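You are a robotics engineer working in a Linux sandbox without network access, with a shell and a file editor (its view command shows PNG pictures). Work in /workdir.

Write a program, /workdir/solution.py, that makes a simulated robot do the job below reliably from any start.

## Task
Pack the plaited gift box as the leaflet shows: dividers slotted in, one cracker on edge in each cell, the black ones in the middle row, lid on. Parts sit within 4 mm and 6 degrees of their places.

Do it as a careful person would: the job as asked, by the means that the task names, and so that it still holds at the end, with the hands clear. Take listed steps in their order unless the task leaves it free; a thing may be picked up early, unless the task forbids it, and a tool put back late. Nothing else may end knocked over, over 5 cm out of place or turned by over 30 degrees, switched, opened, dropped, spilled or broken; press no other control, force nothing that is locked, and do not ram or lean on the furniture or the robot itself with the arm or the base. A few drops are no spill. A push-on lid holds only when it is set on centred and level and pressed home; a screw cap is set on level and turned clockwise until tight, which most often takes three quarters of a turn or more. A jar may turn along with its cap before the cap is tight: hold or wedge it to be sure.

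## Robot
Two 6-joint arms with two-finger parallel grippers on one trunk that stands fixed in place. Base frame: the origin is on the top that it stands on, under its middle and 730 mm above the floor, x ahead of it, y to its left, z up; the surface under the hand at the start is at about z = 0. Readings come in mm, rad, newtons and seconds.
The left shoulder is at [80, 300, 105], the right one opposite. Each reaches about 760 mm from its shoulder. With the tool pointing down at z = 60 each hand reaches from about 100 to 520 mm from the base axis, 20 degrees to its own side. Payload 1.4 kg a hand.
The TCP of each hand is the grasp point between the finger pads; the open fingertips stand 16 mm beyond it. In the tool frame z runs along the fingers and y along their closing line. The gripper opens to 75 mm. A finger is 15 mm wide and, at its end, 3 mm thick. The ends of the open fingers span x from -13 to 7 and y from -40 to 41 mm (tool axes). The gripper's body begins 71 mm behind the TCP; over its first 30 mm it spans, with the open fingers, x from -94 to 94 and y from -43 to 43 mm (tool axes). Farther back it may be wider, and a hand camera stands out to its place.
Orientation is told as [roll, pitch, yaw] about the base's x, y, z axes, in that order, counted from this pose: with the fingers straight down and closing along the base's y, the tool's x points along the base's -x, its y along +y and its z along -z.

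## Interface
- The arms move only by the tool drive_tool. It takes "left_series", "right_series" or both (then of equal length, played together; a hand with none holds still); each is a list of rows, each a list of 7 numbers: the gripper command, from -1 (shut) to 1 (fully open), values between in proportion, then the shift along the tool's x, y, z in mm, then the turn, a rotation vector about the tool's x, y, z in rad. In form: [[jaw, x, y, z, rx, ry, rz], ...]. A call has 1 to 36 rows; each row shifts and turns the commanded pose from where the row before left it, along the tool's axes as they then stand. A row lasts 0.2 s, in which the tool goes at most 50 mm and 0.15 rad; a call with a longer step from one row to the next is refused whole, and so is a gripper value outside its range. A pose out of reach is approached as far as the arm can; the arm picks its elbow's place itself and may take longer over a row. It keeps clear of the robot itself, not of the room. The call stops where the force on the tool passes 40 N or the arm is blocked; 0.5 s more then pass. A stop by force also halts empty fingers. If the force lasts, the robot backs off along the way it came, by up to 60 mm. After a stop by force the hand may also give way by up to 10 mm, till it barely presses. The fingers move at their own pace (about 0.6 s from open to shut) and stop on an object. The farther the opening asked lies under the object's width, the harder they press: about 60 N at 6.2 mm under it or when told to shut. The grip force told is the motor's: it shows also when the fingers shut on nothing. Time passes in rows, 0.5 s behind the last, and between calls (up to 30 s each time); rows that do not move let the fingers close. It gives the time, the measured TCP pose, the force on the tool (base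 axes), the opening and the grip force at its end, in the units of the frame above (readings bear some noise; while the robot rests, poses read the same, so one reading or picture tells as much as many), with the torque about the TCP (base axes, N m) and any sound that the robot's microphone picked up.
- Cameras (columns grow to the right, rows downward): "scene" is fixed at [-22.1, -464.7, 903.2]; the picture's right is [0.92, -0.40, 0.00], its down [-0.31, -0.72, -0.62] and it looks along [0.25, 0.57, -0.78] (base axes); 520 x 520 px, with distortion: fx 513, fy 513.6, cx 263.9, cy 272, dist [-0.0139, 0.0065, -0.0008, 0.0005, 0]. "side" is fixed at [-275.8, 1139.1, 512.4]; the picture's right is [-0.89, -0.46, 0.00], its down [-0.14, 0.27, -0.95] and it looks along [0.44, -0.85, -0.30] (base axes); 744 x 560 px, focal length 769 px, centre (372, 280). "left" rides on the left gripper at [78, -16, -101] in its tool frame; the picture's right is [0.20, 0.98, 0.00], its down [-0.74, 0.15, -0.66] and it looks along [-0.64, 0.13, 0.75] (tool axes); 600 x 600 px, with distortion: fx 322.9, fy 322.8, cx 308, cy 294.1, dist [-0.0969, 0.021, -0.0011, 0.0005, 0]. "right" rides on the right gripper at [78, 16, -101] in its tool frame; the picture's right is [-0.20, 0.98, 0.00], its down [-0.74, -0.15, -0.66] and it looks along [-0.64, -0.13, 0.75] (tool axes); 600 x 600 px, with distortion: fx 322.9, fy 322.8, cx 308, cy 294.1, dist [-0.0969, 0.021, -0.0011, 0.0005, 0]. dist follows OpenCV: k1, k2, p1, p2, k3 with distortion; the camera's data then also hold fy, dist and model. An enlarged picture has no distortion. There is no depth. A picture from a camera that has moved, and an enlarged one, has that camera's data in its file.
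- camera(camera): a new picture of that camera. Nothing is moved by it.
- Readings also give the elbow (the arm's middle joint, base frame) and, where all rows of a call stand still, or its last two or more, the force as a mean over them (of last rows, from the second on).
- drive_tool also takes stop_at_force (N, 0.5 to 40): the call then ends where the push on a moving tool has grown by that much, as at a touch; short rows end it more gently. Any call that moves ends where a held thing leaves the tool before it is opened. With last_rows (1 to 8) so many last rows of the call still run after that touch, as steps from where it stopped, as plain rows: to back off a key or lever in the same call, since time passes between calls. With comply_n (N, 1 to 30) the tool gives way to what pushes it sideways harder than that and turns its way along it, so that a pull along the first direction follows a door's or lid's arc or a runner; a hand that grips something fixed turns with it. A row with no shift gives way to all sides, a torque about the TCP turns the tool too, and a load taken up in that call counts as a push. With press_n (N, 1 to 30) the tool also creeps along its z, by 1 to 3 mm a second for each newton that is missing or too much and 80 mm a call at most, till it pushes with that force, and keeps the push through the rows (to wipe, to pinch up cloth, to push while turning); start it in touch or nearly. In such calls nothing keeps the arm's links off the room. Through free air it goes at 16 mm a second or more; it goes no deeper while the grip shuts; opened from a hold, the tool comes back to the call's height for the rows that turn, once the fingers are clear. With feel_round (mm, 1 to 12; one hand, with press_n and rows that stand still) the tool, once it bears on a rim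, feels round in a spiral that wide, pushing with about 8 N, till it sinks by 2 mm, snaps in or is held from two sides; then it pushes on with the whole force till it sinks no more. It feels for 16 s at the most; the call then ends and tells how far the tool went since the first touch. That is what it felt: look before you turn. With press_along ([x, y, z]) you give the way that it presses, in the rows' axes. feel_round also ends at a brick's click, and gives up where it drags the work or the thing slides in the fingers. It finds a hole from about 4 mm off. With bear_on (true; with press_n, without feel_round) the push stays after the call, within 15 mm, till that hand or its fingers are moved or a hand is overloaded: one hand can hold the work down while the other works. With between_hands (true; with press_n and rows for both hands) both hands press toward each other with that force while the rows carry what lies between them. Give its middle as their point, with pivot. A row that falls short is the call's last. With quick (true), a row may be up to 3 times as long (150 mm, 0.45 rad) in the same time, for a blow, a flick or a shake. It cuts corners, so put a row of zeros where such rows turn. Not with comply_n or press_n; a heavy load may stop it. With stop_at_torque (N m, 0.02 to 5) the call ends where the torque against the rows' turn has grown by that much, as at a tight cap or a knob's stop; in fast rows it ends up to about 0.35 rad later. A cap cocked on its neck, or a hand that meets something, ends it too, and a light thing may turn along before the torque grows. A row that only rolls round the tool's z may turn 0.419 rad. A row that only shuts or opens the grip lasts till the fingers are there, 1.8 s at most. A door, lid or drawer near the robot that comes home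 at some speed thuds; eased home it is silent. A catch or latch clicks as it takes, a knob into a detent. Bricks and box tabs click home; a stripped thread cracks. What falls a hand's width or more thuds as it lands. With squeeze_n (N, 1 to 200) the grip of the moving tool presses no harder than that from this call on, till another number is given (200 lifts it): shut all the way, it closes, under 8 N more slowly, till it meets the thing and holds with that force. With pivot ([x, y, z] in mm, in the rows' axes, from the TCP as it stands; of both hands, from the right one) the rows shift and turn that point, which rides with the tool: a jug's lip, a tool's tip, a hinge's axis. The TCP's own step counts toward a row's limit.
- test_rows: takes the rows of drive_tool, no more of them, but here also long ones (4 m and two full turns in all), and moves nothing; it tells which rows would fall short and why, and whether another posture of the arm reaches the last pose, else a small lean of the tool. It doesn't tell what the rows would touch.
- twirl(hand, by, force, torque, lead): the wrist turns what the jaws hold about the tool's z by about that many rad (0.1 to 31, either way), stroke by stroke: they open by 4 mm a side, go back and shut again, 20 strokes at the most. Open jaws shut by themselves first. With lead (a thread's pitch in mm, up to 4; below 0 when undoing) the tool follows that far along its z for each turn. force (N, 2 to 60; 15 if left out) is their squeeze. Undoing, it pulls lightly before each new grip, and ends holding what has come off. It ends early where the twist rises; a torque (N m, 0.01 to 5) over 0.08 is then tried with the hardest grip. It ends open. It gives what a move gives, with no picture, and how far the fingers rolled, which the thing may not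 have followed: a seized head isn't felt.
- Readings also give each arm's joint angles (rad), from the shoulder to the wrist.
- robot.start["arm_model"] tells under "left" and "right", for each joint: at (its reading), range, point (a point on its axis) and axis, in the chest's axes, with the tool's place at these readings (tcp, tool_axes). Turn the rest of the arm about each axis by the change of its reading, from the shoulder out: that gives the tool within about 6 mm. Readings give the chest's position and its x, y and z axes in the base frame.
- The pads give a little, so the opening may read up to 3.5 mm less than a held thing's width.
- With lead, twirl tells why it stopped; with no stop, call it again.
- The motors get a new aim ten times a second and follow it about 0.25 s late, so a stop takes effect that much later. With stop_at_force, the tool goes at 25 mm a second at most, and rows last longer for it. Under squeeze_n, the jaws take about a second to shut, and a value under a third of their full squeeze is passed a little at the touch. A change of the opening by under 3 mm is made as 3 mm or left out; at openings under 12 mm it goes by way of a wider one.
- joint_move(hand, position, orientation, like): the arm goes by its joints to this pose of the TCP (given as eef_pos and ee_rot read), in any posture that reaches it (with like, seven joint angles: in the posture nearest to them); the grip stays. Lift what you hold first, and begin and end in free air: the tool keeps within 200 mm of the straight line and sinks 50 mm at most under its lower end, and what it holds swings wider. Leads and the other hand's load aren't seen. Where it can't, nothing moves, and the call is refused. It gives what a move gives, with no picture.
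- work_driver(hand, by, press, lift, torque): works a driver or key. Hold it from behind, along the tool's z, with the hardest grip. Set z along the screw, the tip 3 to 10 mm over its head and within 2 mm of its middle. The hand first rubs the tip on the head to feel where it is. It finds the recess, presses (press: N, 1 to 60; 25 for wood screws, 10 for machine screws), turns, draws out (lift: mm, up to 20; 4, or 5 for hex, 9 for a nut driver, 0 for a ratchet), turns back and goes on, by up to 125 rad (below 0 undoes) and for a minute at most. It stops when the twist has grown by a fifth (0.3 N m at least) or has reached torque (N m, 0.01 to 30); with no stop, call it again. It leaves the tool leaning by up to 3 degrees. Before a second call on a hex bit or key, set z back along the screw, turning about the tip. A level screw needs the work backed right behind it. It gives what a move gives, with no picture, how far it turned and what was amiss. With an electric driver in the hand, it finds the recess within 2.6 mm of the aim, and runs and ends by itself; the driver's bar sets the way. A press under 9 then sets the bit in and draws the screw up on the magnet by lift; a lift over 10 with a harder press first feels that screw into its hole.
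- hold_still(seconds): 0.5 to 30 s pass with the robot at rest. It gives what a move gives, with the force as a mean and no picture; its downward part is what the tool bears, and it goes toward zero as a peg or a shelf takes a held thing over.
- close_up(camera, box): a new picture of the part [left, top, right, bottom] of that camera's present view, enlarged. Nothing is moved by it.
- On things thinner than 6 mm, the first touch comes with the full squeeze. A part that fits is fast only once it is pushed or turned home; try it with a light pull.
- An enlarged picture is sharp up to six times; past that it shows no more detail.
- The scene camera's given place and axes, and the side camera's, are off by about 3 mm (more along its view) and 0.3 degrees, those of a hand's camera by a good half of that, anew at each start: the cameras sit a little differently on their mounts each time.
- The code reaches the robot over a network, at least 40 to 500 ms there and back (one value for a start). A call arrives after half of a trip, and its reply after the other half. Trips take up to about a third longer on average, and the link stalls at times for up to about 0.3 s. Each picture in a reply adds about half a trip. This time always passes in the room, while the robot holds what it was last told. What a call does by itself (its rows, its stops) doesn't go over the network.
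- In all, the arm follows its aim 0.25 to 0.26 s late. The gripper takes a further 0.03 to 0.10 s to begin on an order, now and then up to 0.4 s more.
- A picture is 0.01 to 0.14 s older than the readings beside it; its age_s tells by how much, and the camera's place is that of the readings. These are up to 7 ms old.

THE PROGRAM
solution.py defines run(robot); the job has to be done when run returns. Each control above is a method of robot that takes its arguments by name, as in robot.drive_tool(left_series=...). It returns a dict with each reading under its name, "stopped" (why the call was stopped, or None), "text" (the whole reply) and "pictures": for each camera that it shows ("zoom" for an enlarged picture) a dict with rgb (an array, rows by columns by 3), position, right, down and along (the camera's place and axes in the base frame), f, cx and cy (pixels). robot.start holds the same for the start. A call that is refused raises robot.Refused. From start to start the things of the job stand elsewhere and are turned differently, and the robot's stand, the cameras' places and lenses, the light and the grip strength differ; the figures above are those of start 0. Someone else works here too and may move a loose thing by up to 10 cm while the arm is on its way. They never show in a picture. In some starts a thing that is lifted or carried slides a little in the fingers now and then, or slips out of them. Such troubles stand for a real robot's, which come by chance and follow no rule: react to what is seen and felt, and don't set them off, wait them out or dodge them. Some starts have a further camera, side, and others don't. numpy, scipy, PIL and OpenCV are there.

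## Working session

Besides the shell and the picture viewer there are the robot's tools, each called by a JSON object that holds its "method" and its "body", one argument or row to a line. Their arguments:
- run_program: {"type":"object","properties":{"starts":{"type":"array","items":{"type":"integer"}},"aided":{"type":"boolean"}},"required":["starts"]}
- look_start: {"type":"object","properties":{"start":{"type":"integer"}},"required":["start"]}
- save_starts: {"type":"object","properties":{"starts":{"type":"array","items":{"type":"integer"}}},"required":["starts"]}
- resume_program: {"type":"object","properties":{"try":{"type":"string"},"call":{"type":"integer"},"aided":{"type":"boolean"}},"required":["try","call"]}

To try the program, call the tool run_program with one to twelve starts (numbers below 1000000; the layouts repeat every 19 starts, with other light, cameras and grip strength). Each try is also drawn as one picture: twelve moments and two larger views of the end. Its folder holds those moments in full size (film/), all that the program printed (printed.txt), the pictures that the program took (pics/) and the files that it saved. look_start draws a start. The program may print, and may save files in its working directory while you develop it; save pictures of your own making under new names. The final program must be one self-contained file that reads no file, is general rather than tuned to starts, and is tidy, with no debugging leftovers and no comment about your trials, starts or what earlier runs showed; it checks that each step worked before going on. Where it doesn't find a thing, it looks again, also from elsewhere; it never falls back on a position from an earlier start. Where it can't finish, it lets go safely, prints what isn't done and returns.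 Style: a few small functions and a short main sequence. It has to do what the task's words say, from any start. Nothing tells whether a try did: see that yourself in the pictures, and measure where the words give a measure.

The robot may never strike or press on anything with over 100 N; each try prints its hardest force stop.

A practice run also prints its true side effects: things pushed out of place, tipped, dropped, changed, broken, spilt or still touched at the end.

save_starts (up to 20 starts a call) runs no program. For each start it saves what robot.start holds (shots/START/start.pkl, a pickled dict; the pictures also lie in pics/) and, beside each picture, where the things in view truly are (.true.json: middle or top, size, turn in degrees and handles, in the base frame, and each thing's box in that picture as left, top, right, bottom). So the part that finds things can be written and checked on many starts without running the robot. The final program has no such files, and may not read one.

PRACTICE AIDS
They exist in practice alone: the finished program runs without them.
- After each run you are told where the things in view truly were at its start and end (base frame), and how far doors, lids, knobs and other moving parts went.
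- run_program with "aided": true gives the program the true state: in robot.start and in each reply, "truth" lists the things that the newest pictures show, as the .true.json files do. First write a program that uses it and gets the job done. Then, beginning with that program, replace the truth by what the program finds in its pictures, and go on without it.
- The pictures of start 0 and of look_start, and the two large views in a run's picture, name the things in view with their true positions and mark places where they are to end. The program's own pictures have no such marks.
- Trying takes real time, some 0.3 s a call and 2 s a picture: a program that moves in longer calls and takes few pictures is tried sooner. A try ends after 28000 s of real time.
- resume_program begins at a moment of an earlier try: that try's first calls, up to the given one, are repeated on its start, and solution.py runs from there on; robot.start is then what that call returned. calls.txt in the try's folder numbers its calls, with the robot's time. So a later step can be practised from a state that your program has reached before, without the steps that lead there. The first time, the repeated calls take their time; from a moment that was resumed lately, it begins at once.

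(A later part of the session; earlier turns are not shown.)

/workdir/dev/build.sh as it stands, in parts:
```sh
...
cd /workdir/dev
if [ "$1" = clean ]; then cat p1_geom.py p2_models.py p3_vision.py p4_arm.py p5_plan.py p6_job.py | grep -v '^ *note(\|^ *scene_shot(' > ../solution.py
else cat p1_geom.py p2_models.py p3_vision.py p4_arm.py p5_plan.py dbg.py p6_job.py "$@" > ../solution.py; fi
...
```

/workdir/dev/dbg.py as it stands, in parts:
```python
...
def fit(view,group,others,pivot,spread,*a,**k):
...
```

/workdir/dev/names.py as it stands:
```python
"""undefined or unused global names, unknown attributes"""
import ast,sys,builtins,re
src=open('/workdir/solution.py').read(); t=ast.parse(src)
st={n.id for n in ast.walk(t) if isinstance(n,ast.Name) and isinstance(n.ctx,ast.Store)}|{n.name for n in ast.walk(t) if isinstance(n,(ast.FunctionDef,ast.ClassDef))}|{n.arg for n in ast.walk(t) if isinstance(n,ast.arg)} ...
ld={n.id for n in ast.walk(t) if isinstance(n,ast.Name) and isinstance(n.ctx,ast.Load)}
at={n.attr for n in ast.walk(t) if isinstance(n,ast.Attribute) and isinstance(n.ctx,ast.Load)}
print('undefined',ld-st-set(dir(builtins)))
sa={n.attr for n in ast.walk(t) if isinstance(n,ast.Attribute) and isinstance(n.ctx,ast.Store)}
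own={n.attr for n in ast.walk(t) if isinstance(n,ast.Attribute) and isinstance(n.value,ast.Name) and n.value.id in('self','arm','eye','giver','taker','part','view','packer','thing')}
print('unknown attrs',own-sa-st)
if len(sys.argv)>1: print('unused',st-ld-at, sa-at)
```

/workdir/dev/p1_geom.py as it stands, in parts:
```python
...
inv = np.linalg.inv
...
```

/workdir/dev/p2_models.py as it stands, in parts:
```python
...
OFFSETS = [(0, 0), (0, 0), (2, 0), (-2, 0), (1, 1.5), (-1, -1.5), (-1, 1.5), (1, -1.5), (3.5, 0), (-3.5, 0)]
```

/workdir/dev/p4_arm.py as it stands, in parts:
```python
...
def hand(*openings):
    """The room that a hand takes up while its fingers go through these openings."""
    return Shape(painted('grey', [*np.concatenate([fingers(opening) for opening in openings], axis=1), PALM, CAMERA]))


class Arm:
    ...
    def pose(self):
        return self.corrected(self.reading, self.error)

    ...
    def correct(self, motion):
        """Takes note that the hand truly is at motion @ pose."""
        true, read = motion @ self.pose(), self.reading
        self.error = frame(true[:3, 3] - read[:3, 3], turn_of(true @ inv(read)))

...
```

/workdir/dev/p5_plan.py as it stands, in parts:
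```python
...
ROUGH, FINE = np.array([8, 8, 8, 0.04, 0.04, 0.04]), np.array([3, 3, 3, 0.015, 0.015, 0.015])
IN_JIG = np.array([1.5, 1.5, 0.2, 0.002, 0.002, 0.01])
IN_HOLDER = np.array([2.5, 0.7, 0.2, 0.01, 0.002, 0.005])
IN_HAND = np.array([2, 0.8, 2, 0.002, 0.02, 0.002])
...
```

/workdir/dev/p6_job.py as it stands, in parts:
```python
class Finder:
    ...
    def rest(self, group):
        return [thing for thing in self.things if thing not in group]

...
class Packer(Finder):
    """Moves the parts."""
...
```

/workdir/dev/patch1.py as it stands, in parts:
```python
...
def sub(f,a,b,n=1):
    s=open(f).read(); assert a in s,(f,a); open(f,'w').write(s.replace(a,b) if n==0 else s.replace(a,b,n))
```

```bash
cd /workdir; cat dev/p6_job.py
```

```text
class Finder:
    """Knows where the things are, and keeps that up to date by looking."""

    def __init__(self, robot):
        self.robot, self.arms = robot, [Arm(robot, 'left'), Arm(robot, 'right')]
        self.arms[0].partner, self.arms[1].partner = self.arms[::-1]
        self.things, self.box, self.easel = [], None, None

    def family(self, holder):
        return [holder] + [thing for thing in self.things if thing.holder is holder is not thing]

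    def rest(self, group):
        return [thing for thing in self.things if thing not in group]

    def missing(self):
        return [name for name, (count, _) in SOUGHT.items() for _ in range(count - sum(t.name == name for t in self.things))]

    def outlooks(self):
        """Views of the table, one after the other, from ever other places."""
        for arm in self.arms:
            arm.park()
        for camera in ('scene', 'side'):
            if camera in self.robot.start['pictures']:
                yield whole_view(self.robot, self.arms, camera)
        for arm in self.arms:
            for turn in (-np.pi / 2, np.pi / 2):
                arm.travel(upright((300, arm.base[1], 210), turn) @ frame(turn=(0, -0.4, 0)) @ DOWN)
                view = arm.look()
                if self.things:
                    self.register(arm, view, self.things, ROUGH, 0.22)
                yield view
            arm.park()

    def survey(self):
        """Finds the block, the stands, the box and the lid."""
        for view in self.outlooks():
            centres = [centre for centre in cuboid((210, 410), range(-700, 701, 200), [0])
                       if view.shows(view.pixels(centre + slab(60, 60, [0]))).any()]
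            for name in dict.fromkeys(self.missing()):
                view.hide([corners(self.family(thing)) for thing in self.things if thing.holder is thing])
                groups = [[Thing(*part[:2], frame((0, *part[2:]))) for part in parts] for parts in SOUGHT[name][1]]
                for group in likely(view, groups, centres):
                    if name in self.missing() and all(norm((group[0].pose - thing.pose)[:2, 3]) > 70 for thing in self.things):
                        for thing in group:
                            thing.holder = group[0]
                        self.things += group
            if not self.missing():
                self.box = next(thing for thing in self.things if thing.name == 'box')
                self.box.pose = max((self.box.pose @ way for way in BOTH_WAYS), key=lambda pose: pose[0, 1])
                self.easel = Thing('easel', EASEL, self.box.pose)
                return
        raise Hopeless('not found: ' + ', '.join(self.missing()))

    def seek(self, holder):
        """Finds a holder that has been moved on the table; tells whether it could."""
        group = self.family(holder)
        others = self.rest(group)
        for view in self.outlooks():
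            for found in likely(view, [group], holder.pose[:3, 3] + slab(70, 70, [0]), others):
                if clearance(holder.shape, found[0].pose, cloud(others, found[0].middle(), 150)) > -12:
                    for thing, there in zip(group, found):
                        thing.pose = there.pose
                    return True
        return False

    def register(self, arm, view, group, spread, least=0.15, around=()):
        """Learns from where a group shows in the view where the hand truly is; tells whether it shows.

        While in doubt, it also tries the group at these shifts around its place.
        """
        others, eye = self.rest(group), frame(view.pose[:3, 3])
        motion, score = fit(view, group, others, eye, spread, tries=5 if spread is ROUGH else 2)
        for shift in around:
            if score < 2 * least:
                further, rival = fit(view, moved(group, shift), others, eye, spread)
                motion, score = (further @ shift, rival) if rival > score + 0.02 else (motion, score)
        if score > least:
            arm.correct(inv(motion))
            view.pose = inv(motion) @ view.pose
        return score > least

    def sight(self, arm, holder, spread=FINE):
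        """An enlarged view of a holder and its parts, from which the hand learns where it truly is.

        If the hand may be far off, a whole view comes first, and what is too much for an arm's error is put down to the holder.
        """
        group, least = self.family(holder), LEAST_SCORE[holder.name]
        if spread is ROUGH:
            if not self.register(arm, arm.look(), group, spread, least, AROUND):
                raise Lost(holder)
            if holder is not self.box:
                error = arm.error[:3, 3] * (1, 1, 0)
                motion = frame(error * (ARM_ERROR / max(norm(error), ARM_ERROR) - 1))
                arm.correct(motion)
                for thing in group:
                    thing.pose = motion @ thing.pose
        view = arm.look(corners(group))
        if not self.register(arm, view, group, spread, 0.7 * least):
            raise Lost(holder)
        return view

    def match(self, view, part, pivot, spread, tries=1):
        """The pose of a divider or the lid at which its edges fit the view best, and the score of that."""
        motion, score = fit(view, [part], self.rest([part]), pivot, spread, tries)
        return motion @ part.pose, score

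    def home(self, arm, part, spread=FINE):
        """A view from which the hand learns where it is to a part: by the part's holder, or by the loose part itself."""
        if part.holder.name in LEAST_SCORE:
            return self.sight(arm, part.holder, spread)
        view, others = arm.look(), self.rest([part])
        self.register(arm, view, others, spread)
        if part.name in CRACKER:
            pose, score = hunt([evidence(view, part, others)], part.shape, [part.pose], sliding(part.pose, spread[0], 0))
        else:
            pose, score = self.match(view, part, frame(part.middle()), ON_TABLE * spread[0] / 5)
        note('HOME', round(score, 2), perr(pose, part.pose))
        if score < 0.1:
            raise Lost(part)
        part.pose = pose
        return view

    def inspect(self, arm, part, spot, distance):
        """Views of a spot from three sides; where something known stands near a part, they are enlarged round both."""
        arm.partner.park()
        others, views = self.rest([part]), []
        near = [thing for thing in others if thing.holder and len(cloud(self.family(thing.holder)[:1], part.middle(), 70))]
        for pose in viewpoints(arm, spot, distance, self.easel.corners()[:, 0].min()):
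            arm.travel(pose)
            arm.set_jaws(75)
            views.append(arm.look())
            self.register(arm, views[-1], others, ROUGH)
            if near:
                views[-1] = arm.look(corners([*near, part]))
                self.register(arm, views[-1], near, FINE)
        return views

    def seats(self, part):
        """The free places in which a holder would keep the part upright, with their holders."""
        seats = [(holder.pose @ place, holder) for kind, name, place in SEATS if name == part.name
                 for holder in self.things if holder.name == kind]
        return [(seat, holder) for seat, holder in seats
                if all(norm(mapped(seat, part.shape.middle) - thing.middle()) > 12 for thing in self.rest([part]) if thing.name in HANDLING)]

    def identify(self, part, views, spot, reach):
        """Takes a part to be where the views show it best within reach of a spot: in a seat, on the table or anyhow.

        Tells whether they show it at all.
        """
        shape, others, close = part.shape, self.rest([part]), np.max(reach) < 50
        for view in views:
            view.hide([self.easel.corners() - (20, 0, 0)])
        clues = [evidence(view, part, others) for view in views]
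        obstacles = cloud(others, spot, np.ptp(shape.corners) / 2 + 35) if close else ()
        seeds = scatter(spot, reach, 5000 if close else 30000) @ frame(-shape.middle)
        kinds = [(seeds, np.diag(np.repeat([10, 0.33], 3)), obstacles, part, 0)]
        kinds += [([levelled(seed) @ rest for seed in seeds[::3]], sliding(rest, 10, 0.3), obstacles, part, 0.08) for rest in RESTS[part.name]]
        kinds += [([seat], np.diag(IN_SEAT[holder.name]), (), holder, 0.08) for seat, holder in self.seats(part)
                  if (abs(mapped(seat, shape.middle) - spot) < reach + 20).all()]
        finds = [(*hunt(clues, shape, *kind), holder, bonus) for *kind, holder, bonus in kinds]
        part.pose, score, part.holder, bonus = max(finds, key=lambda find: find[1] + find[3])
        if part.name in CRACKER:
            part.pose = part.pose @ frame(turn=(0, np.arctan2(part.pose[2, 0], part.pose[2, 2]), 0))
        note(found(part, finds, clues, self))
        return score + bonus > 0.15

    def sharpen(self, part, views):
        """Fits a loose divider's or lid's edges to the views, either way up but in doubt the right way; tells whether they show."""
        middle, finds = frame(part.shape.middle), []
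        spread = ON_TABLE if abs(part.pose[2, :3]).max() > 0.9999 and part.pose[2, 3] < LEDGE else ANYHOW
        for part.pose in (part.pose, part.pose @ middle @ frame(turn=(np.pi, 0, 0)) @ inv(middle)):
            scores = []
            for view, share in zip(views * 2, np.geomspace(1.5, 0.3, 6)):
                part.pose, score = self.match(view, part, frame(part.middle()), spread * share)
                scores.append(score)
            finds.append((part.pose, sum(scores[3:])))
        part.pose, score = max(finds, key=lambda find: find[1] + 0.08 * find[0][2, 2])
        note('SHARP', [round(float(find[1]), 2) for find in finds], part.middle(), part.pose[2, :3], compare(part, self.box))
        return score > (0.5 if part.name == 'short' else 1.0)

    def examine(self, arm, part):
        """Looks closely at a part, and learns how it lies and in what; tells whether it is there."""
        views = self.inspect(arm, part, part.middle(), 130)
        return self.identify(part, views, part.middle(), 30) and (part.holder is not part or part.name in CRACKER or self.sharpen(part, views))

    def handier(self, spot):
        return min(self.arms, key=lambda arm: abs(norm(spot - arm.base) - 340) + 40 * arm.parked)

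    def searches(self, part, spot):
        """Views, with the middle and the reach of what to search in them: round a spot, then all over the table."""
        views = self.inspect(self.handier(spot), part, spot, 200)
        for reach in (220,) if part.name in CRACKER else (100, 220):
            yield views, spot, np.array([reach, reach, 40])
        for view in self.outlooks():
            yield [view], TABLE_MIDDLE, TABLE_REACH

    def spot_lid(self, lid, spot):
        """Finds the lid by its edges, if it lies on the box, straight or askew, or on the table near a spot."""
        lid.pose, lid.holder = above(self.box.pose, LEDGE + 7), lid
        if self.sharpen(lid, self.inspect(self.handier(lid.middle()), lid, lid.middle(), 150)):
            return True
        lid.pose = frame((*spot[:2], 0))
        return self.seek(lid)

    def locate(self, part, spot):
        """Finds a part that has got away near this spot, passing over what only looks like it."""
        if part.name == 'lid' and self.spot_lid(part, spot):
            return
        part.pose, part.holder = NOWHERE, part
        for views, middle, reach in self.searches(part, np.r_[spot[:2], 30]):
            for _ in range(3):
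                seen, guess = self.identify(part, views, middle, reach), part.corners()
                if seen and self.examine(self.handier(part.middle()), part):
                    return
                part.pose, part.holder = NOWHERE, part
                if not seen:
                    break
                for view in views:
                    view.hide([guess])
        raise Hopeless('it is not to be found')


class Packer(Finder):
    """Moves the parts."""

    def __init__(self, robot):
        super().__init__(robot)
        self.packed, self.packs, self.was_loose = [], False, False

    def carrier(self):
        return next((arm for arm in self.arms if arm.hold is not None), None)

    def hover(self, part, goal, attempt):
        """Brings the best free hand near a part, and chooses anew if the part turns out to be elsewhere or out of reach."""
        giver, arms = self.carrier(), [arm for arm in self.arms if arm.hold is None]
        obstacles = self.rest([part]) + [Thing('hand', hand(round(giver.opening)), giver.pose()) if giver else self.easel]
        for _ in range(2):
            arm, option = plan(arms, part, goal, obstacles, BERTH if giver else 4, attempt)
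            arms, part.pose = [arm], part.pose @ option.spin
            note('==', part.name, arm.side, option.packs, option.grip.pose[:3, 2], option.grip.opening, part.pose[:3, 3], part.pose[:3, :3] @ option.grip.back)
            if not giver:
                arm.partner.park()
            if not arm.travel(part.pose @ backed(option.grip, 90 if giver else 34)):
                raise Trouble('the hand does not get near')
            arm.set_jaws(option.grip.opening)
            expected = part.middle()
            self.home(arm, part, ROUGH)
            room = min(arm.margin(part.pose @ backed(option.grip, back)) for back in (0, 34))
            if giver or room > 0.03 and norm(part.middle() - expected) < 20:
                break
        return arm, option

    def approach(self, arm, part, grip):
        """Homes in on a part till it lies between the open fingers."""
        on_table = arm.lowest(part.pose @ grip.pose) < 2
        for distance in (70, 50, 34, 27, 21, 13, 6, 0)[0 if self.carrier() else 2:7 if on_table else 8]:
            aim = part.pose @ backed(grip, distance)
            arm.line(aim)
            view = self.home(arm, part)
            if distance < 21 and norm((arm.pose() - aim)[:3, 3]) > 8:
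                raise Trouble('the hand is held up')
            if distance == 21 and part.name in DIVIDERS and part.holder is not part:
                pose, score = self.match(view, part, part.pose, IN_HOLDER)
                part.pose = pose if score > 0.35 else part.pose
        for _ in range(3):
            aside = (inv(arm.pose()) @ part.pose @ backed(grip, distance))[1, 3]
            if abs(aside) < 0.9:
                break
            arm.shift(arm.pose()[:3, 1] * aside)
            self.home(arm, part)
        if on_table:
            arm.touch_down()
            arm.correct(frame((0, 0, -arm.lowest(arm.pose()))))

    def grasp(self, arm, part, grip):
        """Shuts the fingers on a part, lightly if it is brittle or taken by its edges, and looks how they hold it."""
        off = (inv(arm.pose()) @ part.pose @ grip.pose)[:3, 3]
        note('GRIP', perr(arm.pose(), part.pose @ grip.pose), 'mount', (arm.given_mount - arm.mount)[:3, 3], len(arm.mount_errors))
        if abs(off[1]) > 2.5 or norm(off) > 7.5:
            raise Trouble('the hand does not get there')
        if part.name in CRACKER:
            arm.pinch(grip.width)
        elif grip.width > 40:
            arm.ease_to(grip.width - 2)
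            for _ in range(14):
                if arm.squeeze < 3:
                    arm.set_jaws(arm.opening - 2.4)
        else:
            arm.set_jaws(0)
        if not arm.grips():
            raise Trouble('the fingers shut on nothing')
        if arm.opening > grip.width + 1.8:
            raise Trouble('the fingers shut on something else')
        self.home(arm, part)
        off = inv(arm.pose()) @ part.pose @ grip.pose
        note('HELD', perr(arm.pose(), part.pose @ grip.pose))
        arm.part, arm.hold = part, frame(off[:3, 3] * (1, 0, 1), turn_of(off) * (0, 1, 0)) @ inv(grip.pose)

    def pick(self, part, goal, attempt):
        """Takes a part from where it lies, or from the other hand."""
        giver, (arm, option) = self.carrier(), self.hover(part, goal, attempt)
        try:
            self.approach(arm, part, option.grip)
            self.grasp(arm, part, option.grip)
        except Trouble:
            arm.set_jaws(option.grip.opening)
            arm.shift(part.pose[:3, :3] @ option.grip.back * 40, stride=8)
            raise
        part.holder, self.packs, self.was_loose = None, option.packs, part.holder.name not in SOUGHT
        if giver:
            giver.let_go(giver.opening + 14)
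            giver.shift(giver.pose()[:3, 2] * -70, stride=10)
            giver.park()
        else:
            arm.shift((0, 0, 35), stride=8)
        if option.grip.width > 40 and arm.opening < option.grip.width - 7:
            raise Trouble('it has turned in the fingers')

    def fetch(self, part, goal, attempt):
        """Gets a part into a hand that can pack it, by way of the other hand if need be."""
        if not self.carrier():
            self.pick(part, goal, attempt)
        for _ in range(2):
            if self.packs:
                break
            giver = self.carrier()
            giver.travel(meeting(giver, giver.partner, part, goal))
            part.pose, part.holder = giver.pose() @ giver.hold, giver.tips(giver.pose())
            self.pick(part, goal, attempt)
        if not self.packs:
            raise Trouble('no hand can bring it to its place')

    def post(self, eye, stance):
        """Brings a free hand to a pose from which it watches the box."""
        eye.travel(stance)
        eye.set_jaws(75)
        self.sight(eye, self.box, ROUGH)

    def side_view(self, eye, part):
        view = eye.look(corners([self.box, part]))
        view.hide(eye.partner.hand_solids())
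        view.pose = inv(fit(view, [self.box], self.rest([self.box]), self.box.pose, IN_JIG)[0]) @ view.pose
        return view

    def gauge(self, arm, part):
        """Holds a part across the box, where the other hand's camera sees its face and so how it lies between the fingers."""
        eye, grasp = arm.partner, inv(arm.hold)
        pose = arm.aloft(way_round(arm, part, self.box.pose @ ACROSS, grasp)[0] @ grasp)
        stance = lookout(eye, self.box, AT_END, [pose])
        if eye.margin(stance) > 0 and arm.travel(pose):
            self.post(eye, stance)
            self.watch(arm, arm, part, ROUGH)
            view = self.side_view(eye, part)
            note(gauged(view, part, self))
            part.pose = hunt([evidence(view, part, self.rest([part]))], part.shape, [part.pose], np.diag(ASTRAY))[0]
            if part.name in DIVIDERS:
                part.pose = self.match(view, part, part.pose @ frame(part.shape.middle), LENGTHWISE, tries=8)[0]
            note('GAUGE', compare(part, self.box))
            arm.hold = inv(arm.pose()) @ part.pose
            eye.park()

    def watch(self, eye, arm, part, spread=FINE):
        """Looks at the box and at the part in the hand."""
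        part.pose = arm.pose() @ arm.hold
        if eye is arm:
            view = self.sight(arm, self.box, spread)
        else:
            view = self.side_view(eye, part)
            arm.correct(fit(view, [part], self.rest([part]), arm.pose(), spread, tries=5 if spread is ROUGH else 2)[0])
        part.pose = arm.pose() @ arm.hold
        note('OPEN', compare(part, self.box))
        if part.name in DIVIDERS:
            pose, score = self.match(view, part, part.pose @ frame(inv(arm.hold)[:3, 3]), IN_HAND)
            if score > 0.25:
                if gap(pose, part.pose, part.shape.corners) > 4:
                    arm.hold = inv(arm.pose()) @ pose
                part.pose = pose

    def lower(self, eye, arm, part, goal, offset):
        """Lowers the part step by step, keeping it lined up; tells whether it has got home."""
        entry = HANDLING[part.name].entry
        for aim in descent(part, goal, eye):
            height = aim[2, 3] - goal[2, 3]
            aim = aim @ frame((*offset, 0)) if height > entry - 15 else aim
            if part.name in CRACKER:
                aim = above(aim, max(0, RIM - 1 - mapped(aim @ inv(arm.hold), FINGERTIPS)[:, 2].min()))
            arm.line(aim @ inv(part.pose) @ arm.pose(), stride=5)
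            self.watch(eye, arm, part)
            note('ERR', round(height), perr(part.pose, aim), compare(part, self.box))
            if 3 < height < entry and part.pose[2, 3] - aim[2, 3] > (3 if height > entry - 5 else 5):
                return False
        if part.name in CRACKER:
            return norm((part.pose - goal)[:2, 3]) < 1.3
        for height in np.linspace(height, -2, round(height / 8) + 2)[1:]:
            arm.shift((0, 0, min(0, height + goal[2, 3] - part.pose[2, 3])))
            self.watch(eye, arm, part)
            note('ERR', round(height), perr(part.pose, goal), compare(part, self.box))
            if part.pose[2, 3] - goal[2, 3] > max(height, 0) + 6:
                return False
        return True

    def place(self, arm, part, goal):
        """Carries a part over its place, lines it up, lowers it home, lets go and looks how it sits."""
        handling, eye, goal = HANDLING[part.name], arm, way_round(arm, part, goal, inv(arm.hold))[0]
        if part.name == 'lid':
            eye = arm.partner
            self.post(eye, lookout(eye, self.box, AT_CORNER, [above(goal, height) @ inv(arm.hold) for height in (0, 60)]))
        elif self.was_loose:
            self.gauge(arm, part)
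        arm.travel(goal @ inv(arm.hold))
        self.watch(eye, arm, part, ROUGH)
        for offset in OFFSETS:
            if self.lower(eye, arm, part, goal, offset):
                break
            note('AGAIN')
            arm.shift((0, 0, goal[2, 3] + handling.entry + 30 - part.pose[2, 3]), stride=6)
            self.watch(eye, arm, part)
        else:
            raise Trouble('it does not go in')
        arm.let_go(handling.release)
        arm.shift((0, 0, 30), stride=6)
        self.check(eye, part, goal)

    def check(self, eye, part, goal):
        """Learns how a part sits that has been let go in its place: by its edges if they tell, else from three sides."""
        part.pose, part.holder = goal, self.box
        if part.name not in CRACKER:
            pose, score = self.match(self.sight(eye, self.box), part, goal, IN_PLACE)
            note('AFTER', round(score, 2), perr(pose, goal), compare(Thing(part.name, part.shape, pose), self.box))
            if score > 0.15 and norm((pose - goal)[:3, 3]) < 3.2:
                return
        if part.name == 'lid' or not self.examine(eye, part):
            raise Lost(part)

    def sits(self, part, goal, slack=1.0):
        off = (mapped(inv(goal), part.middle()) - part.shape.middle) / (2.9, 3.8, 3.5)
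        return part.holder is not None and norm(off) < slack and abs(part.pose[:3, 1] @ goal[:3, 1]) > np.cos(0.17)

    def set_down(self, arm):
        """Lays what a hand holds on a free piece of the table."""
        part, others = arm.part, self.rest([arm.part])
        pose = vacancy(arm, part, self.box, [*others, self.easel])
        arm.partner.park()
        arm.travel(pose)
        part.pose = arm.pose() @ arm.hold
        self.register(arm, arm.look(), others, ROUGH)
        arm.line(above(pose, 15))
        arm.touch_down()
        part.pose, part.holder = arm.pose() @ arm.hold, part
        arm.let_go(arm.opening + 14)
        arm.shift((0, 0, 40), stride=8)

    def recover(self, part, trouble):
        """Learns anew where things are after something has gone wrong."""
        lost = trouble.args[0] if isinstance(trouble, Lost) else None
        if lost and lost.name in SOUGHT and lost.pose[2, 2] > 0.9999 and lost.pose[2, 3] < 3 and self.seek(lost):
            return
        if self.carrier():
            self.set_down(self.carrier())
        elif part.holder and part.holder.name in ('stand', 'block'):
            self.seek(part.holder)
        self.locate(part, trouble.args[0] if isinstance(trouble, Slipped) else part.middle())

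    def pack(self, name, place):
        """Brings the nearest part of this name to its place, trying anew while it does not sit there."""
        part, trouble = min((thing for thing in self.things if thing.name == name and thing not in self.packed),
                            key=lambda thing: norm(thing.pose[:2, 3] - (self.box.pose @ place)[:2, 3])), None
        for attempt in range(ATTEMPTS):
            try:
                if trouble:
                    self.recover(part, trouble)
                trouble, goal = None, self.box.pose @ place
                if name in CRACKER or not self.sits(part, goal):
                    self.fetch(part, goal, attempt)
                    self.place(self.carrier(), part, goal)
                if self.sits(part, goal, 1.35 if name in CRACKER and not attempt else 1):
                    part.holder = self.box
                    return self.packed.append(part)
                note(tell(name, 'off', perr(part.pose, goal)[:3], part.holder.name))
            except Trouble as error:
                note(f'TROUBLE {name} {error}')
                print(f'Trouble with the {name} part: {error}.')
                trouble = error
        raise Hopeless(str(trouble or 'it does not sit in its place'))

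    def finish(self):
        """Lays down what is still held and takes both arms out of the way."""
        with contextlib.suppress(Slipped):
            if self.carrier():
                self.set_down(self.carrier())
        for arm in self.arms:
            arm.park()


def run(robot):
    note((robot := Spy(robot)) and '')
    packer = Packer(robot)
    try:
        packer.survey()
        note([(t.name, t.pose[:2, 3], round(np.degrees(yaw_of(t.pose)))) for t in packer.things])
        for name, place in STEPS:
            packer.pack(name, place)
    except (Hopeless, robot.Refused) as reason:
        print(f'Stopped: {reason}. Not packed:', ', '.join(name for name, _ in STEPS[len(packer.packed):]))
    packer.finish()
    scene_shot(robot, 'end', packer.box.pose[:3, 3] + (0, 0, 40))
```

```bash
cd /workdir; cat dev/p4_arm.py; sed -n 185,205p dev/p2_models.py; cat dev/x_drop.py; ls dev/x_*
```

```text
# ---------------------------------------------------------------- arms

JOINT_RANGE = np.array([(-2.5, -1.53, 0.3, -1.53, 0.04, -2.05), (2.5, 2.05, 3.05, 1.53, 3.10, 2.05)])
UPPER_ARM, FOREARM, ELBOW_BEND, WRIST, TOOL_REACH = 264.0, 252.3, 1.811, 74.0, np.array([-44, 0, -166.3])
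FINGER_CUTS = [cuboid((-7.6, 4.9), (0.4, 3.2), [16]), cuboid((-31.3, 4.9), (1.7, 8), [-10.7]),
               cuboid((-52.9, 5.4), (2.8, 17.6), [-35]), cuboid((-90, 10), (0, 28), [-62])]
PALM, CAMERA = cuboid((-100, 16), (-62, 62), (-130, -60)), cuboid((16, 100), (-40, 40), (-130, -78))
HAND_POINTS = np.vstack([cuboid((-95, -44, 12), (-45, 0, 45), (-65, -110)), cuboid((45, 90), (-16, 16), [-105]), [(0, 0, 0)]])
FINGERTIPS = cuboid((-8, 5), (-20, 20), [16])
POSTS = np.vstack([cuboid([60], (-300, 300), (20, 60, 100)), cuboid([-10], [0], range(0, 300, 40))])
TRAVEL_HEIGHT = 95
FOLDED, STRETCHED = (-0.4, 2.0, 0.4, np.pi / 2, 0), (0.7, 1.0, 0.3, np.pi / 2, 0)


def fingers(opening):
    """Both fingers in three lengths each, from the tips back."""
    return [(np.vstack(cuts) + (0, opening / 2, 0)) * (1, side, 1) for cuts in zip(FINGER_CUTS, FINGER_CUTS[1:]) for side in (-1, 1)]


@functools.lru_cache
def hand(*openings):
    """The room that a hand takes up while its fingers go through these openings."""
    return Shape(painted('grey', [*np.concatenate([fingers(opening) for opening in openings], axis=1), PALM, CAMERA]))


class Arm:
    """One arm. Its poses are true ones: the readings plus the error that its camera last measured."""

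    def __init__(self, robot, side):
        self.robot, self.side, self.base = robot, side, np.array([60, 300 if side == 'left' else -300, 105.0])
        self.read(robot.start)
        self.mount = self.given_mount = inv(self.reading) @ camera_pose(robot.start['pictures'][side])
        self.error, self.jaw, self.parked, self.mount_errors = np.eye(4), 1.0, False, []
        self.partner = self.part = self.hold = None

    def read(self, reply):
        turn = Rotation.from_euler('xyz', reply[self.side + '_ee_rot']).as_rotvec()
        self.reading = frame(reply[self.side + '_eef_pos'], turn) @ DOWN
        self.opening, self.squeeze = reply[self.side + '_opening'], reply[self.side + '_grasp_force']
        note(self, reply=reply)

    def corrected(self, pose, error):
        return frame(pose[:3, 3]) @ error @ frame(-pose[:3, 3]) @ pose

    def pose(self):
        return self.corrected(self.reading, self.error)

    def to_reading(self, pose):
        return self.corrected(pose, frame(-self.error[:3, 3], -turn_of(self.error)))

    def correct(self, motion):
        """Takes note that the hand truly is at motion @ pose."""
        true, read = motion @ self.pose(), self.reading
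        self.error = frame(true[:3, 3] - read[:3, 3], turn_of(true @ inv(read)))

    def grips(self):
        """Whether something is between the fingers; a slack grip is read a second time."""
        if self.opening > 0.8 and self.squeeze < 0.8:
            self.read(self.robot.hold_still(seconds=1.5))
            note('SLACK', self.opening, self.squeeze)
        return self.opening > 0.8 and self.squeeze > 0.8

    def links(self, q):
        """Poses of the shoulder, elbow, wrist and tool at these joint angles."""
        shoulder = upright(self.base, q[0]) @ frame((20, 0, 0), (0, q[1], 0))
        elbow = shoulder @ frame((0, 0, UPPER_ARM), (0, q[2] - ELBOW_BEND, 0))
        wrist = elbow @ frame((FOREARM, 0, 0), (0, q[3] + ELBOW_BEND - np.pi, 0))
        roll = wrist @ frame((0, 0, -WRIST), (q[4] - np.pi / 2, 0, 0)) @ upright((0, 0, 0), q[5])
        return shoulder, elbow, wrist, roll @ frame(TOOL_REACH) @ DOWN

    def joints(self, reading):
        """Joint angles for a reading; the farther it lies beyond the arm's reach, the farther the elbow is outside its range."""
        centre = mapped(reading, TOOL_REACH) - self.base
        swivel = np.arctan2(centre[1], centre[0])
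        axes = upright((0, 0, 0), -swivel) @ reading @ DOWN
        pitch = np.arctan2(axes[0, 2], axes[2, 2])
        out, up = norm(centre[:2]) - 20 + WRIST * np.sin(pitch), centre[2] + WRIST * np.cos(pitch)
        span = np.hypot(out, up)
        a, b = (np.arccos(np.clip((p * p + span * span - r * r) / (2 * p * span), -1, 1))
                for p, r in ((UPPER_ARM, FOREARM), (FOREARM, UPPER_ARM)))
        shoulder, elbow = np.arctan2(out, up) - a, a + b + ELBOW_BEND - np.pi / 2 - max(span - UPPER_ARM - FOREARM, 0) / 100
        return np.array([swivel, shoulder, elbow, pitch + np.pi - shoulder - elbow,
                         np.arccos(np.clip(axes[1, 2], -1, 1)), np.arctan2(axes[1, 0], axes[1, 1])])

    def margin(self, pose):
        """How far the joints stay from their ends at this pose, and the hand from the robot's own parts."""
        reading = self.to_reading(pose)
        q = self.joints(reading)
        upper_arm = np.linspace(*(link[:3, 3] for link in self.links(q)[:2]), 8)
        distance = norm(mapped(reading, HAND_POINTS)[:, None] - np.vstack([POSTS, upper_arm]), axis=2).min()
        return min((q - JOINT_RANGE[0]).min(), (JOINT_RANGE[1] - q).min(), (distance - 65) / 150)

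    def skeleton(self, pose):
        """Points along the arm and round the hand at this pose."""
        reading = self.to_reading(pose)
        spots = [link[:3, 3] for link in self.links(self.joints(reading))[:3]] + [mapped(reading, TOOL_REACH)]
        return np.vstack([*np.linspace(spots[:-1], spots[1:], 8), mapped(reading, HAND_POINTS)])

    def lowest(self, pose):
        """How far the fingertips and what they hold are over the table with the hand at this pose."""
        load = FINGERTIPS if self.hold is None else np.vstack([FINGERTIPS, mapped(self.hold, self.part.shape.corners)])
        return mapped(pose, load)[:, 2].min()

    def aloft(self, pose):
        """The pose with its load at travel height, leant outward as far as the wrist needs for that."""
        x, y = pose[:2, 3] - self.base[:2]
        poses = [self.corrected(pose, frame(turn=np.array([y, -x, 0]) * lean / np.hypot(x, y))) for lean in np.arange(0, 0.8, 0.05)]
        poses = [above(leant, max(0, TRAVEL_HEIGHT - self.lowest(leant))) for leant in poses]
        return max(poses, key=lambda high: min(self.margin(high), 0.06))

    def tips(self, pose, colour='grey'):
        return Thing('fingers', Shape(painted(colour, fingers(self.opening)[:4])), pose)

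    def hand_solids(self):
        return [mapped(self.pose(), solid + grown) for solid in (*fingers(self.opening), PALM) for grown in ((1, -1.5, 1), (1, 1.5, 1))]

    def arm_solids(self):
        spots = [self.base - (0, 0, 70)] + [link[:3, 3] for link in self.links(self.joints(self.reading))]
        spots[-1] = mapped(self.reading, (-44, 0, -90))
        cube = slab(36, 36, (-36, 36))
        return [np.vstack([a + cube, b + cube]) for a, b in zip(spots, spots[1:])] + self.hand_solids()

    def drive(self, rows, **options):
        """Plays rows of shifts and turns, as far as they go, and notices if either hand loses its part."""
        rows = [[self.jaw, *map(float, row)] for row in rows]
        for first in range(0, len(rows), 36):
            reply = self.robot.drive_tool(**{self.side + '_series': rows[first:first + 36]}, **options)
            for arm in (self, self.partner):
                arm.read(reply)
                if arm.hold is not None and not arm.grips():
                    arm.hold = None
                    raise Slipped(arm.pose()[:3, 3])
            if reply['stopped']:
                break

    def follow(self, readings, stride):
        rows, last = [], self.reading
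        for reading in readings:
            change, last = inv(last) @ reading, reading
            shift, turn = change[:3, 3], turn_of(change)
            count = int(max(norm(shift) / stride, norm(turn) / 0.13)) + 1
            rows += [np.r_[shift @ frame(turn=turn * i / count)[:3, :3], turn] / count for i in range(count)]
        self.drive(rows)

    def line(self, pose, stride=12):
        self.follow([self.to_reading(pose)], stride)

    def shift(self, way, stride=4):
        """Moves the hand's aim by this much, wherever the hand has got to."""
        self.line(frame(way) @ self.pose(), stride)

    def touch_down(self):
        """Creeps straight down till the hand bears lightly on something."""
        self.drive(np.zeros((12, 6)), press_n=2, press_along=list(-self.pose()[2, :3]))

    def arc(self, *postures):
        """Readings along the way through these postures, with all joints turning evenly unless the load hangs low."""
        for start, end in zip(postures, postures[1:]):
            for share in np.linspace(0, 1, int(abs(end - start).max() / 0.09) + 2)[1:]:
                reading = self.links(start + (end - start) * share)[-1]
                pose = self.corrected(reading, self.error)
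                yield self.to_reading(self.aloft(pose)) if self.lowest(pose) < TRAVEL_HEIGHT - 8 else reading

    def folded(self, swivel):
        """The folded posture at this swivel, but on the arm's own side while the other arm is at work."""
        return np.r_[swivel if self.partner.parked or swivel * self.base[1] > 0 else 0, FOLDED]

    def swing(self, end, fold):
        """Goes up and, clear of all things, to a posture: folded on the way if asked to, or else if it is held up.

        Tells whether it has got there.
        """
        self.parked = False
        for fold in (fold, True):
            high = self.to_reading(self.aloft(self.pose()))
            start = self.joints(high)
            self.follow([high, *self.arc(start, *[self.folded(start[0]), self.folded(end[0])] * fold, end)], 40)
            if norm((self.reading - self.links(end)[-1])[:3, 3]) < 50:
                return True
            self.shift((0, 0, 40), stride=12)
        return False

    def travel(self, pose):
        """Goes to a place over this pose; tells whether the hand has got there."""
        return self.swing(self.joints(self.to_reading(self.aloft(pose))), self.parked)

    def park(self):
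        """Turns the arm outward and stretches it there, out of the way and out of view."""
        self.parked = self.parked or self.swing(np.r_[2.4 * np.sign(self.base[1]), STRETCHED], True)

    def set_jaws(self, width):
        self.jaw = float(np.clip(width / 37.5 - 1, -1, 1))
        self.drive(np.zeros((1, 6)))

    def let_go(self, width):
        self.hold = None
        self.set_jaws(width)

    def ease_to(self, width):
        """Shuts to this width, ending in the fingers' shortest and gentlest strokes: asked for a little less, they go just 3 mm."""
        strokes = int(np.clip((self.opening - width) // 3 - 1, 1, 3))
        self.set_jaws(width + 3 * strokes)
        for _ in range(strokes):
            self.set_jaws(self.opening - 2.4)

    def pinch(self, width):
        """Shuts lightly on a brittle thing: again and again, each time 1 mm farther, till the fingers bear on it."""
        wide = self.opening
        for aim in np.arange(min(width + 4.1, 68.1), width - 6, -1):
            self.ease_to(aim)
            if self.squeeze > (3.3 if self.opening < width + 0.5 else 7):
                return
            self.set_jaws(wide)

    def look(self, points=None):
        """A view from the hand camera, enlarged round the given points. Both hands are masked, but for the other's holding tips."""
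        box = (0, 0, 600, 600)
        if points is not None:
            lens = self.robot.start['pictures'][self.side]
            seen = mapped(inv(self.pose() @ self.mount), points)
            pixels = (seen[:, :2] / np.maximum(seen[:, 2:], 1) * lens['f'] + (lens['cx'], lens['cy'])).clip(0, 600)
            half = np.clip(np.ptp(pixels, axis=0).max() / 2 + 20, 100, 300)
            middle = ((pixels.min(0) + pixels.max(0)) / 2).clip(half, 600 - half)
            box = (*(middle - half), *(middle + half))
        view = View(self.robot.close_up(camera=self.side, box=[int(edge) for edge in box])['pictures']['zoom'])
        if self.hold is None:
            self.find_fingers(view)
        view.pose = self.pose() @ self.mount
        view.hide(self.hand_solids() + self.partner.hand_solids()[0 if self.partner.hold is None else 8:])
        return view

    def find_fingers(self, view):
        """Learns from the empty fingers in the view how the camera truly sits on the hand."""
        view.pose = self.given_mount
        for colour in ('grey', 'dark'):
            motion, score = fit(view, [self.tips(np.eye(4), colour)], [], np.eye(4), np.repeat([2, 0.002], 3), tries=3, blur=2.5)
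            self.mount_errors.append((score, *motion[:3, 3]))
        errors = np.array(self.mount_errors)
        self.mount = frame(-np.median(errors[errors[:, 0] >= 0.7 * errors[:, 0].max(), 1:], axis=0)) @ self.given_mount


Handling = collections.namedtuple('Handling', 'grips release entry spins', defaults=[[np.eye(4)]])
HANDLING = {'long': Handling(divider_grips(-8, 27, 0.5, 78), 13, 49), 'short': Handling(divider_grips(0, 33, 0.35, 50), 13, 48),
            'lid': Handling(grips([frame((0, 0, 55))], 16, np.arange(-0.1, 0.61, 0.05), packs=True)
                            + grips([frame((0, 57.5, 20), (0, np.pi, 0)) @ way for way in BOTH_WAYS], 3), 30, RIM - LEDGE),
            **dict.fromkeys(CRACKER, Handling(grips([frame((0, 0, 17))], 23, np.arange(-0.35, 0.61, 0.05), packs=True)
                                              + grips([frame((0, 0, 22))], 23, np.arange(-0.3, 0.61, 0.1), packs=True, merit=-0.4)
                                              + grips([frame((0, 9, 0), (np.pi / 2, 0, 0))], 68), 27, 44,
                                              [frame(turn=(0, turn, 0)) for turn in np.arange(12) * np.pi / 6]))}

# The lid goes on with one corner first: its height, how far it stands out at that corner, and its share of the slant.
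LID_WAY = [(height, 1.5, 1) for height in (52, 45, 39, 34, 29, 25, 22)] + [
    (20.5, 0.3, 1), (19, -0.5, 1), (15, -0.5, 1), (11, -0.3, 0.6), (8, 0, 0.2), (5, 0, 0)]
# Where a part is tried again, along and across its place, when it does not go in.
OFFSETS = [(0, 0), (0, 0), (2, 0), (-2, 0), (1, 1.5), (-1, -1.5), (-1, 1.5), (1, -1.5), (3.5, 0), (-3.5, 0)]


# every listed step: the part is dropped once
_place=Packer.place
def _p2(self,arm,part,goal):
    if not getattr(part,'dropped',False) and len(self.packed) in WHICH:
        part.dropped=True; rng=np.random.default_rng(int(abs(self.robot.start['left_eef_pos'][0])*10+len(self.packed)))
        mode=MODES[rng.integers(len(MODES))]
        if mode=='table':
            arm.travel(vacancy(arm,part,self.box,self.rest([part]))); arm.line(arm.pose()@frame(turn=(rng.choice([-1,1])*ROLL,0,0))); P=arm.pose()[:3,3]
            arm.let_go(arm.opening+10); raise Slipped(P)
        if mode=='way': _DROP[0]=int(rng.integers(2,14))
    return _place(self,arm,part,goal)
Packer.place=_p2
_pack=Packer.pack
def _k2(self,name,place):
    try: _pack(self,name,place); print(name,'ok.')
    except Hopeless as e:
        print(name,'FAILED',e); scene_shot(self.robot,'fail%d'%len(self.packed),self.box.pose[:3,3],300); self.finish(); self.packed.append(min((t for t in self.things if t.name==name and t not in self.packed),key=lambda t:not getattr(t,'dropped',False)))
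Packer.pack=_k2
dev/x_collect.py
dev/x_collect2.py
dev/x_drop.py
dev/x_loc.py
dev/x_mount.py
dev/x_pinch.py
```

```bash
cd /workdir; mkdir -p dev/old10 && cp dev/p[1-6]_*.py dev/old10/; cat dev/patch1.py | head -20; cat dev/build.sh; cat > /tmp/p.py <<'EOF'
from patch1 import sub
sub('p5_plan.py', "IN_JIG = np.array([1.5, 1.5, 0.2, 0.002, 0.002, 0.01])\n", "")
sub('p6_job.py', "self.box.pose, IN_JIG)[0])", "self.box.pose, FINE)[0])")
sub('p6_job.py', '''        """Looks at the box and at the part in the hand."""
''', '''        """Looks at the box and at the part in the hand; after a first rough look, a change is put down to the part's hold."""
''')
sub('p6_job.py', '''            arm.correct(fit(view, [part], self.rest([part]), arm.pose(), spread, tries=5 if spread is ROUGH else 2)[0])
''', '''            motion = fit(view, [part], self.rest([part]), arm.pose(), spread, tries=5 if spread is ROUGH else 2)[0]
            if spread is ROUGH:
                arm.correct(motion)
            else:
                arm.hold = inv(arm.pose()) @ motion @ part.pose
''')
sub('p2_models.py', "LID_WAY = [(height, 1.5, 1)", "LID_WAY = [(height, 2.5, 1)")
EOF
cd dev; PYTHONPATH=. python3 /tmp/p.py; cd ..; diff dev/old10/p6_job.py dev/p6_job.py; cat dev/dbg.py
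```

```text
import re
def sub(f,a,b,n=1):
    s=open(f).read(); assert a in s,(f,a); open(f,'w').write(s.replace(a,b) if n==0 else s.replace(a,b,n))
#!/bin/bash
cd /workdir/dev
if [ "$1" = clean ]; then cat p1_geom.py p2_models.py p3_vision.py p4_arm.py p5_plan.py p6_job.py | grep -v '^ *note(\|^ *scene_shot(' > ../solution.py
else cat p1_geom.py p2_models.py p3_vision.py p4_arm.py p5_plan.py dbg.py p6_job.py "$@" > ../solution.py; fi
python3 -m py_compile ../solution.py && wc -l ../solution.py
342c342
<         view.pose = inv(fit(view, [self.box], self.rest([self.box]), self.box.pose, IN_JIG)[0]) @ view.pose
---
>         view.pose = inv(fit(view, [self.box], self.rest([self.box]), self.box.pose, FINE)[0]) @ view.pose
363c363
<         """Looks at the box and at the part in the hand."""
---
>         """Looks at the box and at the part in the hand; after a first rough look, a change is put down to the part's hold."""
369c369,373
<             arm.correct(fit(view, [part], self.rest([part]), arm.pose(), spread, tries=5 if spread is ROUGH else 2)[0])
---
>             motion = fit(view, [part], self.rest([part]), arm.pose(), spread, tries=5 if spread is ROUGH else 2)[0]
>             if spread is ROUGH:
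>                 arm.correct(motion)
>             else:
>                 arm.hold = inv(arm.pose()) @ motion @ part.pose


# ---- development hooks
import pickle as _pk, time as _tm
np.set_printoptions(precision=1,suppress=True,linewidth=200)
_N=[0]; _ROBOT=[None]
def note(*a,reply=None):
    if reply is not None: a[0].reply=reply; return
    with open('log.txt','a') as f: print(*a,file=f)
def perr(a,b):
    D=inv(b)@a; return np.r_[D[:3,3],np.degrees(turn_of(D))]
_scan=scan
def scan(view,group,*a,**k):
    fit.quiet=True; r=_scan(view,group,*a,**k); fit.quiet=False
    note('  scan',view.n,group[0].name,[(round(s,2),*g[0].pose[:2,3].round().tolist(),round(np.degrees(yaw_of(g[0].pose)))) for s,g in sorted([(float(s),g) for s,g in r],key=lambda p:-p[0])[:3]]); cv2.imwrite('v%03d.jpg'%view.n,view.draw,[1,85]); return r
_vinit=View.__init__
def _v2(self,p):
    _vinit(self,p); self.rgb=p['rgb']; _N[0]+=1; self.n=_N[0]; self.draw=p['rgb'][:,:,::-1].copy(); self.k=0
View.__init__=_v2
def _names():
    d={id(v):k for k,v in globals().items() if isinstance(v,Shape)}; d.update({id(v):'C'+k for k,v in CRACKER.items()}); return d
_fit=fit
def fit(view,group,others,pivot,spread,*a,**k):
    M,sc=_fit(view,group,others,pivot,spread,*a,**k)
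    if getattr(fit,'quiet',False): return M,sc
    if group[0].name=='fingers' and len(group)==1: note('   fing %03d sc %.2f'%(view.n,sc),M[:3,3]); return M,sc
    D=inv(pivot)@M@pivot; moved=[Thing(t.name,t.shape,M@t.pose) for t in group]
    pts=visible_edges(view,moved,others)[1]
    note('   fit %03d %-14s sc %.2f n %d d'%(view.n,group[0].name[:14],sc,len(pts)),D[:3,3],np.degrees(turn_of(D)))
    if view.k==0:
        e=cv2.morphologyEx(view.clear,cv2.MORPH_GRADIENT,np.ones((2,2),np.uint8))>0; view.draw[e]=(0,0,255)
    for u in pts: cv2.circle(view.draw,(int(u[0]*16),int(u[1]*16)),12,[(255,255,0),(0,255,0),(255,0,255)][view.k%3],-1,cv2.LINE_AA,4)
    view.k+=1; cv2.imwrite('v%03d.jpg'%view.n,view.draw,[1,85]); nm=_names()
    pk=lambda L:[(t.name,nm.get(id(t.shape)),t.pose) for t in L]
    _pk.dump(dict(n=view.n,pose=view.pose,lens=view.lens,clear=np.packbits(view.clear),group=pk(group),others=pk(others),pivot=pivot,spread=spread,a=a,k=k,M=M,sc=sc,png=cv2.imencode('.png',view.rgb)[1] if view.k==1 else None),open('fits.pkl','ab'))
    return M,sc
_drive=Arm.drive
def _d2(self,rows,**o):
    try: return _drive(self,rows,**o)
    finally: r=self.reply; s=self.side; note('  %s t%.0f n%d'%(s[0],r['clock'],len(rows)),'sum',np.sum(rows,0)[:3],'at',self.pose()[:3,3],'F',r[s+'_wrist_force'],'op',r[s+'_opening'],r[s+'_grasp_force'],(r['stopped'] or '')[:110],[v for k,v in r.items() if 'sound' in k or 'hear' in k] or '')
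Arm.drive=_d2
def truth(robot):
    return robot.camera(camera='scene').get('truth')
def scene_shot(robot,name,P,half=130,cam='scene'):
    p=robot.start['pictures'][cam] if cam in robot.start['pictures'] else None
    x=(np.array(P)-p['position'])@np.c_[p['right'],p['down'],p['along']]; u=x[:2]/x[2]*p['f']+[p['cx'],p['cy']]; r=half/x[2]*p['f']
    q=robot.close_up(camera=cam,box=[int(np.clip(v,0,520)) for v in (u[0]-r,u[1]-r,u[0]+r,u[1]+r)]); cv2.imwrite(name+'.png',q['pictures']['zoom']['rgb'][:,:,::-1]); return q
_SEEN=[]; _BOX=[None]
_LAST=[[]]
def _tlog(r):
    _LAST[0]=r.get('truth') or []
    T=[t for t in (r.get('truth') or []) if any(w in t['name'] for w in ('divider','cracker','plaited','cooling','slotted'))]
    for t in T:
        if t['name']=='plaited gift box' and _BOX[0] is None: _BOX[0]=np.array(t['centre'])*(1,1,0)
    out=[]
    for t in T:
        key=(t['name'],tuple(t['centre']),t['yaw'],t['tilt'])
        if key in _SEEN: continue
        old=[k for k in _SEEN if k[0]==key[0] and norm(np.subtract(k[1],key[1]))<30]
        for k in old: _SEEN.remove(k)
        _SEEN.append(key); c=np.array(t['centre'])-(_BOX[0] if _BOX[0] is not None else 0)
        out.append('%s(%d,%d,%d)y%d t%d'%(t['name'].split()[0 if 'plaited' not in t['name'] else -1],*c,t['yaw'],t['tilt']))
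    out=[o for o in out if int(o.split(',')[2].split(')')[0])<46 or o.startswith('lid')]
    if out: note('      T',' '.join(out))
class Spy:
    def __init__(s,robot): s.r=robot; s.start=robot.start; s.Refused=robot.Refused; _tlog(robot.start)
    def __getattr__(s,k):
        f=getattr(s.r,k)
        def g(**a):
            r=f(**a)
            if r.get('pictures'): _tlog(r)
            if k=='drive_tool' and 'out of reach' in r['text']: note('   TEXT',r['text'].split('as the arm can:')[1].split('\n')[0][:110])
            return r
        return g

def compare(part,box):
    """truth minus estimate, in the part's axes, relative to the box"""
    word={'lid':'plaited lid','long':'long c','short':'short b'}.get(part.name,part.name+' fried')
    B=[k for k in _SEEN if k[0]=='plaited gift box']
    if not B: return ''
    c=mapped(part.pose,(part.shape.corners.max(0)+part.shape.corners.min(0))/2); off=(np.array(B[-1][1])-box.pose[:3,3])*(1,1,0)
    T=[t for t in _LAST[0] if t['name'].startswith(word)]
    if not T: return ''
    t=min(T,key=lambda t:norm(t['centre']-off-c)); d=(t['centre']-off-c)@part.pose[:3,:3]
    return 'true-est %s y%d t%d'%(d,(t['yaw']+45)%90-45,t['tilt']) if norm(d)<40 else ''

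def tell(*a):
    t=' '.join(str(x) if not isinstance(x,Slipped) else 'slip@%d,%d,%d'%tuple(x.args[0]) for x in a); print(t,end='; '); return 'TROUBLE '+t
def found(part,finds,clues,F):
    for v,c in clues:
        im=v.rgb[:,:,::-1].copy(); c=cv2.resize(c[...,0],im.shape[1::-1]); im[c>0]=im[c>0]//2+np.uint8((120,60,0))
        cv2.polylines(im,[cv2.convexHull(v.pixels(part.corners()).clip(-9e3,9e3).astype(np.int32))],True,(0,255,0),1); cv2.imwrite('h%03d.jpg'%v.n,im,[1,85])
    _pk.dump(dict(name=part.name,views=[pack_view(v) for v,_ in clues],others=pack_things(F.rest([part])),part=pack_things([part])[0],truth=true_of(part.name),seen=list(_SEEN),box=F.box.pose,finds=[(p,s,h.name,b) for p,s,h,b in finds]),open('finds.pkl','ab'))
    return 'FOUND %s h%s in %s at %s z-row %s %s | '%(part.name,[v.n for v,_ in clues],part.holder.name,part.middle()-F.box.pose[:3,3],(part.pose[2,:3]*100).round(),compare(part,F.box))+' '.join('%s%.2f'%(h.name[:2],s) for _,s,h,_ in finds)

# forced drops (practice only)
_DROP=[None]
_drive3=Arm.drive
def _d3(self,rows,**o):
    if self.hold is not None and _DROP[0] is not None and np.any(rows):
        k=_DROP[0]
        if k<min(len(rows),34):
            _DROP[0]=None
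            R=[[self.jaw if i<k else min(1,(self.opening+8)/37.5-1),*map(float,r)] for i,r in enumerate(rows[:k+2])]
            self.read(self.robot.drive_tool(**{self.side+'_series':R})); self.hold=None; note('FORCED DROP',self.pose()[:3,3]); raise Slipped(self.pose()[:3,3])
        _DROP[0]=max(0,k-len(rows))
    return _drive3(self,rows,**o)
Arm.drive=_d3
def pack_view(v): return dict(pose=v.pose,lens=v.lens,clear=np.packbits(v.clear),png=cv2.imencode('.png',v.rgb)[1],n=v.n)
def pack_things(L): nm=_names(); return [(t.name,nm.get(id(t.shape)),t.pose) for t in L]
def true_of(name):
    word={'lid':'plaited lid','long':'long c','short':'short b'}.get(name,name+' fried')
    return [t for t in _LAST[0] if t['name'].startswith(word)]

def gauged(v,part,F):
    _pk.dump(dict(name=part.name,view=pack_view(v),others=pack_things(F.rest([part])),part=pack_things([part])[0],truth=true_of(part.name),seen=list(_SEEN),box=F.box.pose),open('gauges.pkl','ab'))
    return 'GAUGE0 %d %s'%(v.n,compare(part,F.box))
```

```bash
cd /workdir; cat > dev/x_lid.py <<'EOF'
STEPS=STEPS[-1:]
_place=Packer.place; _OFF=list(OFFSETS)
def _p2(self,arm,part,goal):
    forced=not getattr(part,'done',False) and int(abs(self.robot.start['left_eef_pos'][0])*10)%3==0
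    part.done=True
    OFFSETS[:]=[(6,6),(-6,6),(6,-6),(-6,-6),(6,6),(-6,6)] if forced else _OFF
    print('forced' if forced else 'plain')
    return _place(self,arm,part,goal)
Packer.place=_p2
_lower=Packer.lower
def _l2(self,*a):
    r=_lower(self,*a); print('L%d'%r,end=' '); return r
Packer.lower=_l2
EOF
dev/build.sh x_lid.py; python3 dev/names.py u
```

```text
1615 ../solution.py
undefined set()
unknown attrs {'args'}
unused {None, '__getattr__', '_tm', '_ROBOT', '_', 'truth', '__str__', 'run'} {'done', 'quiet'}
```

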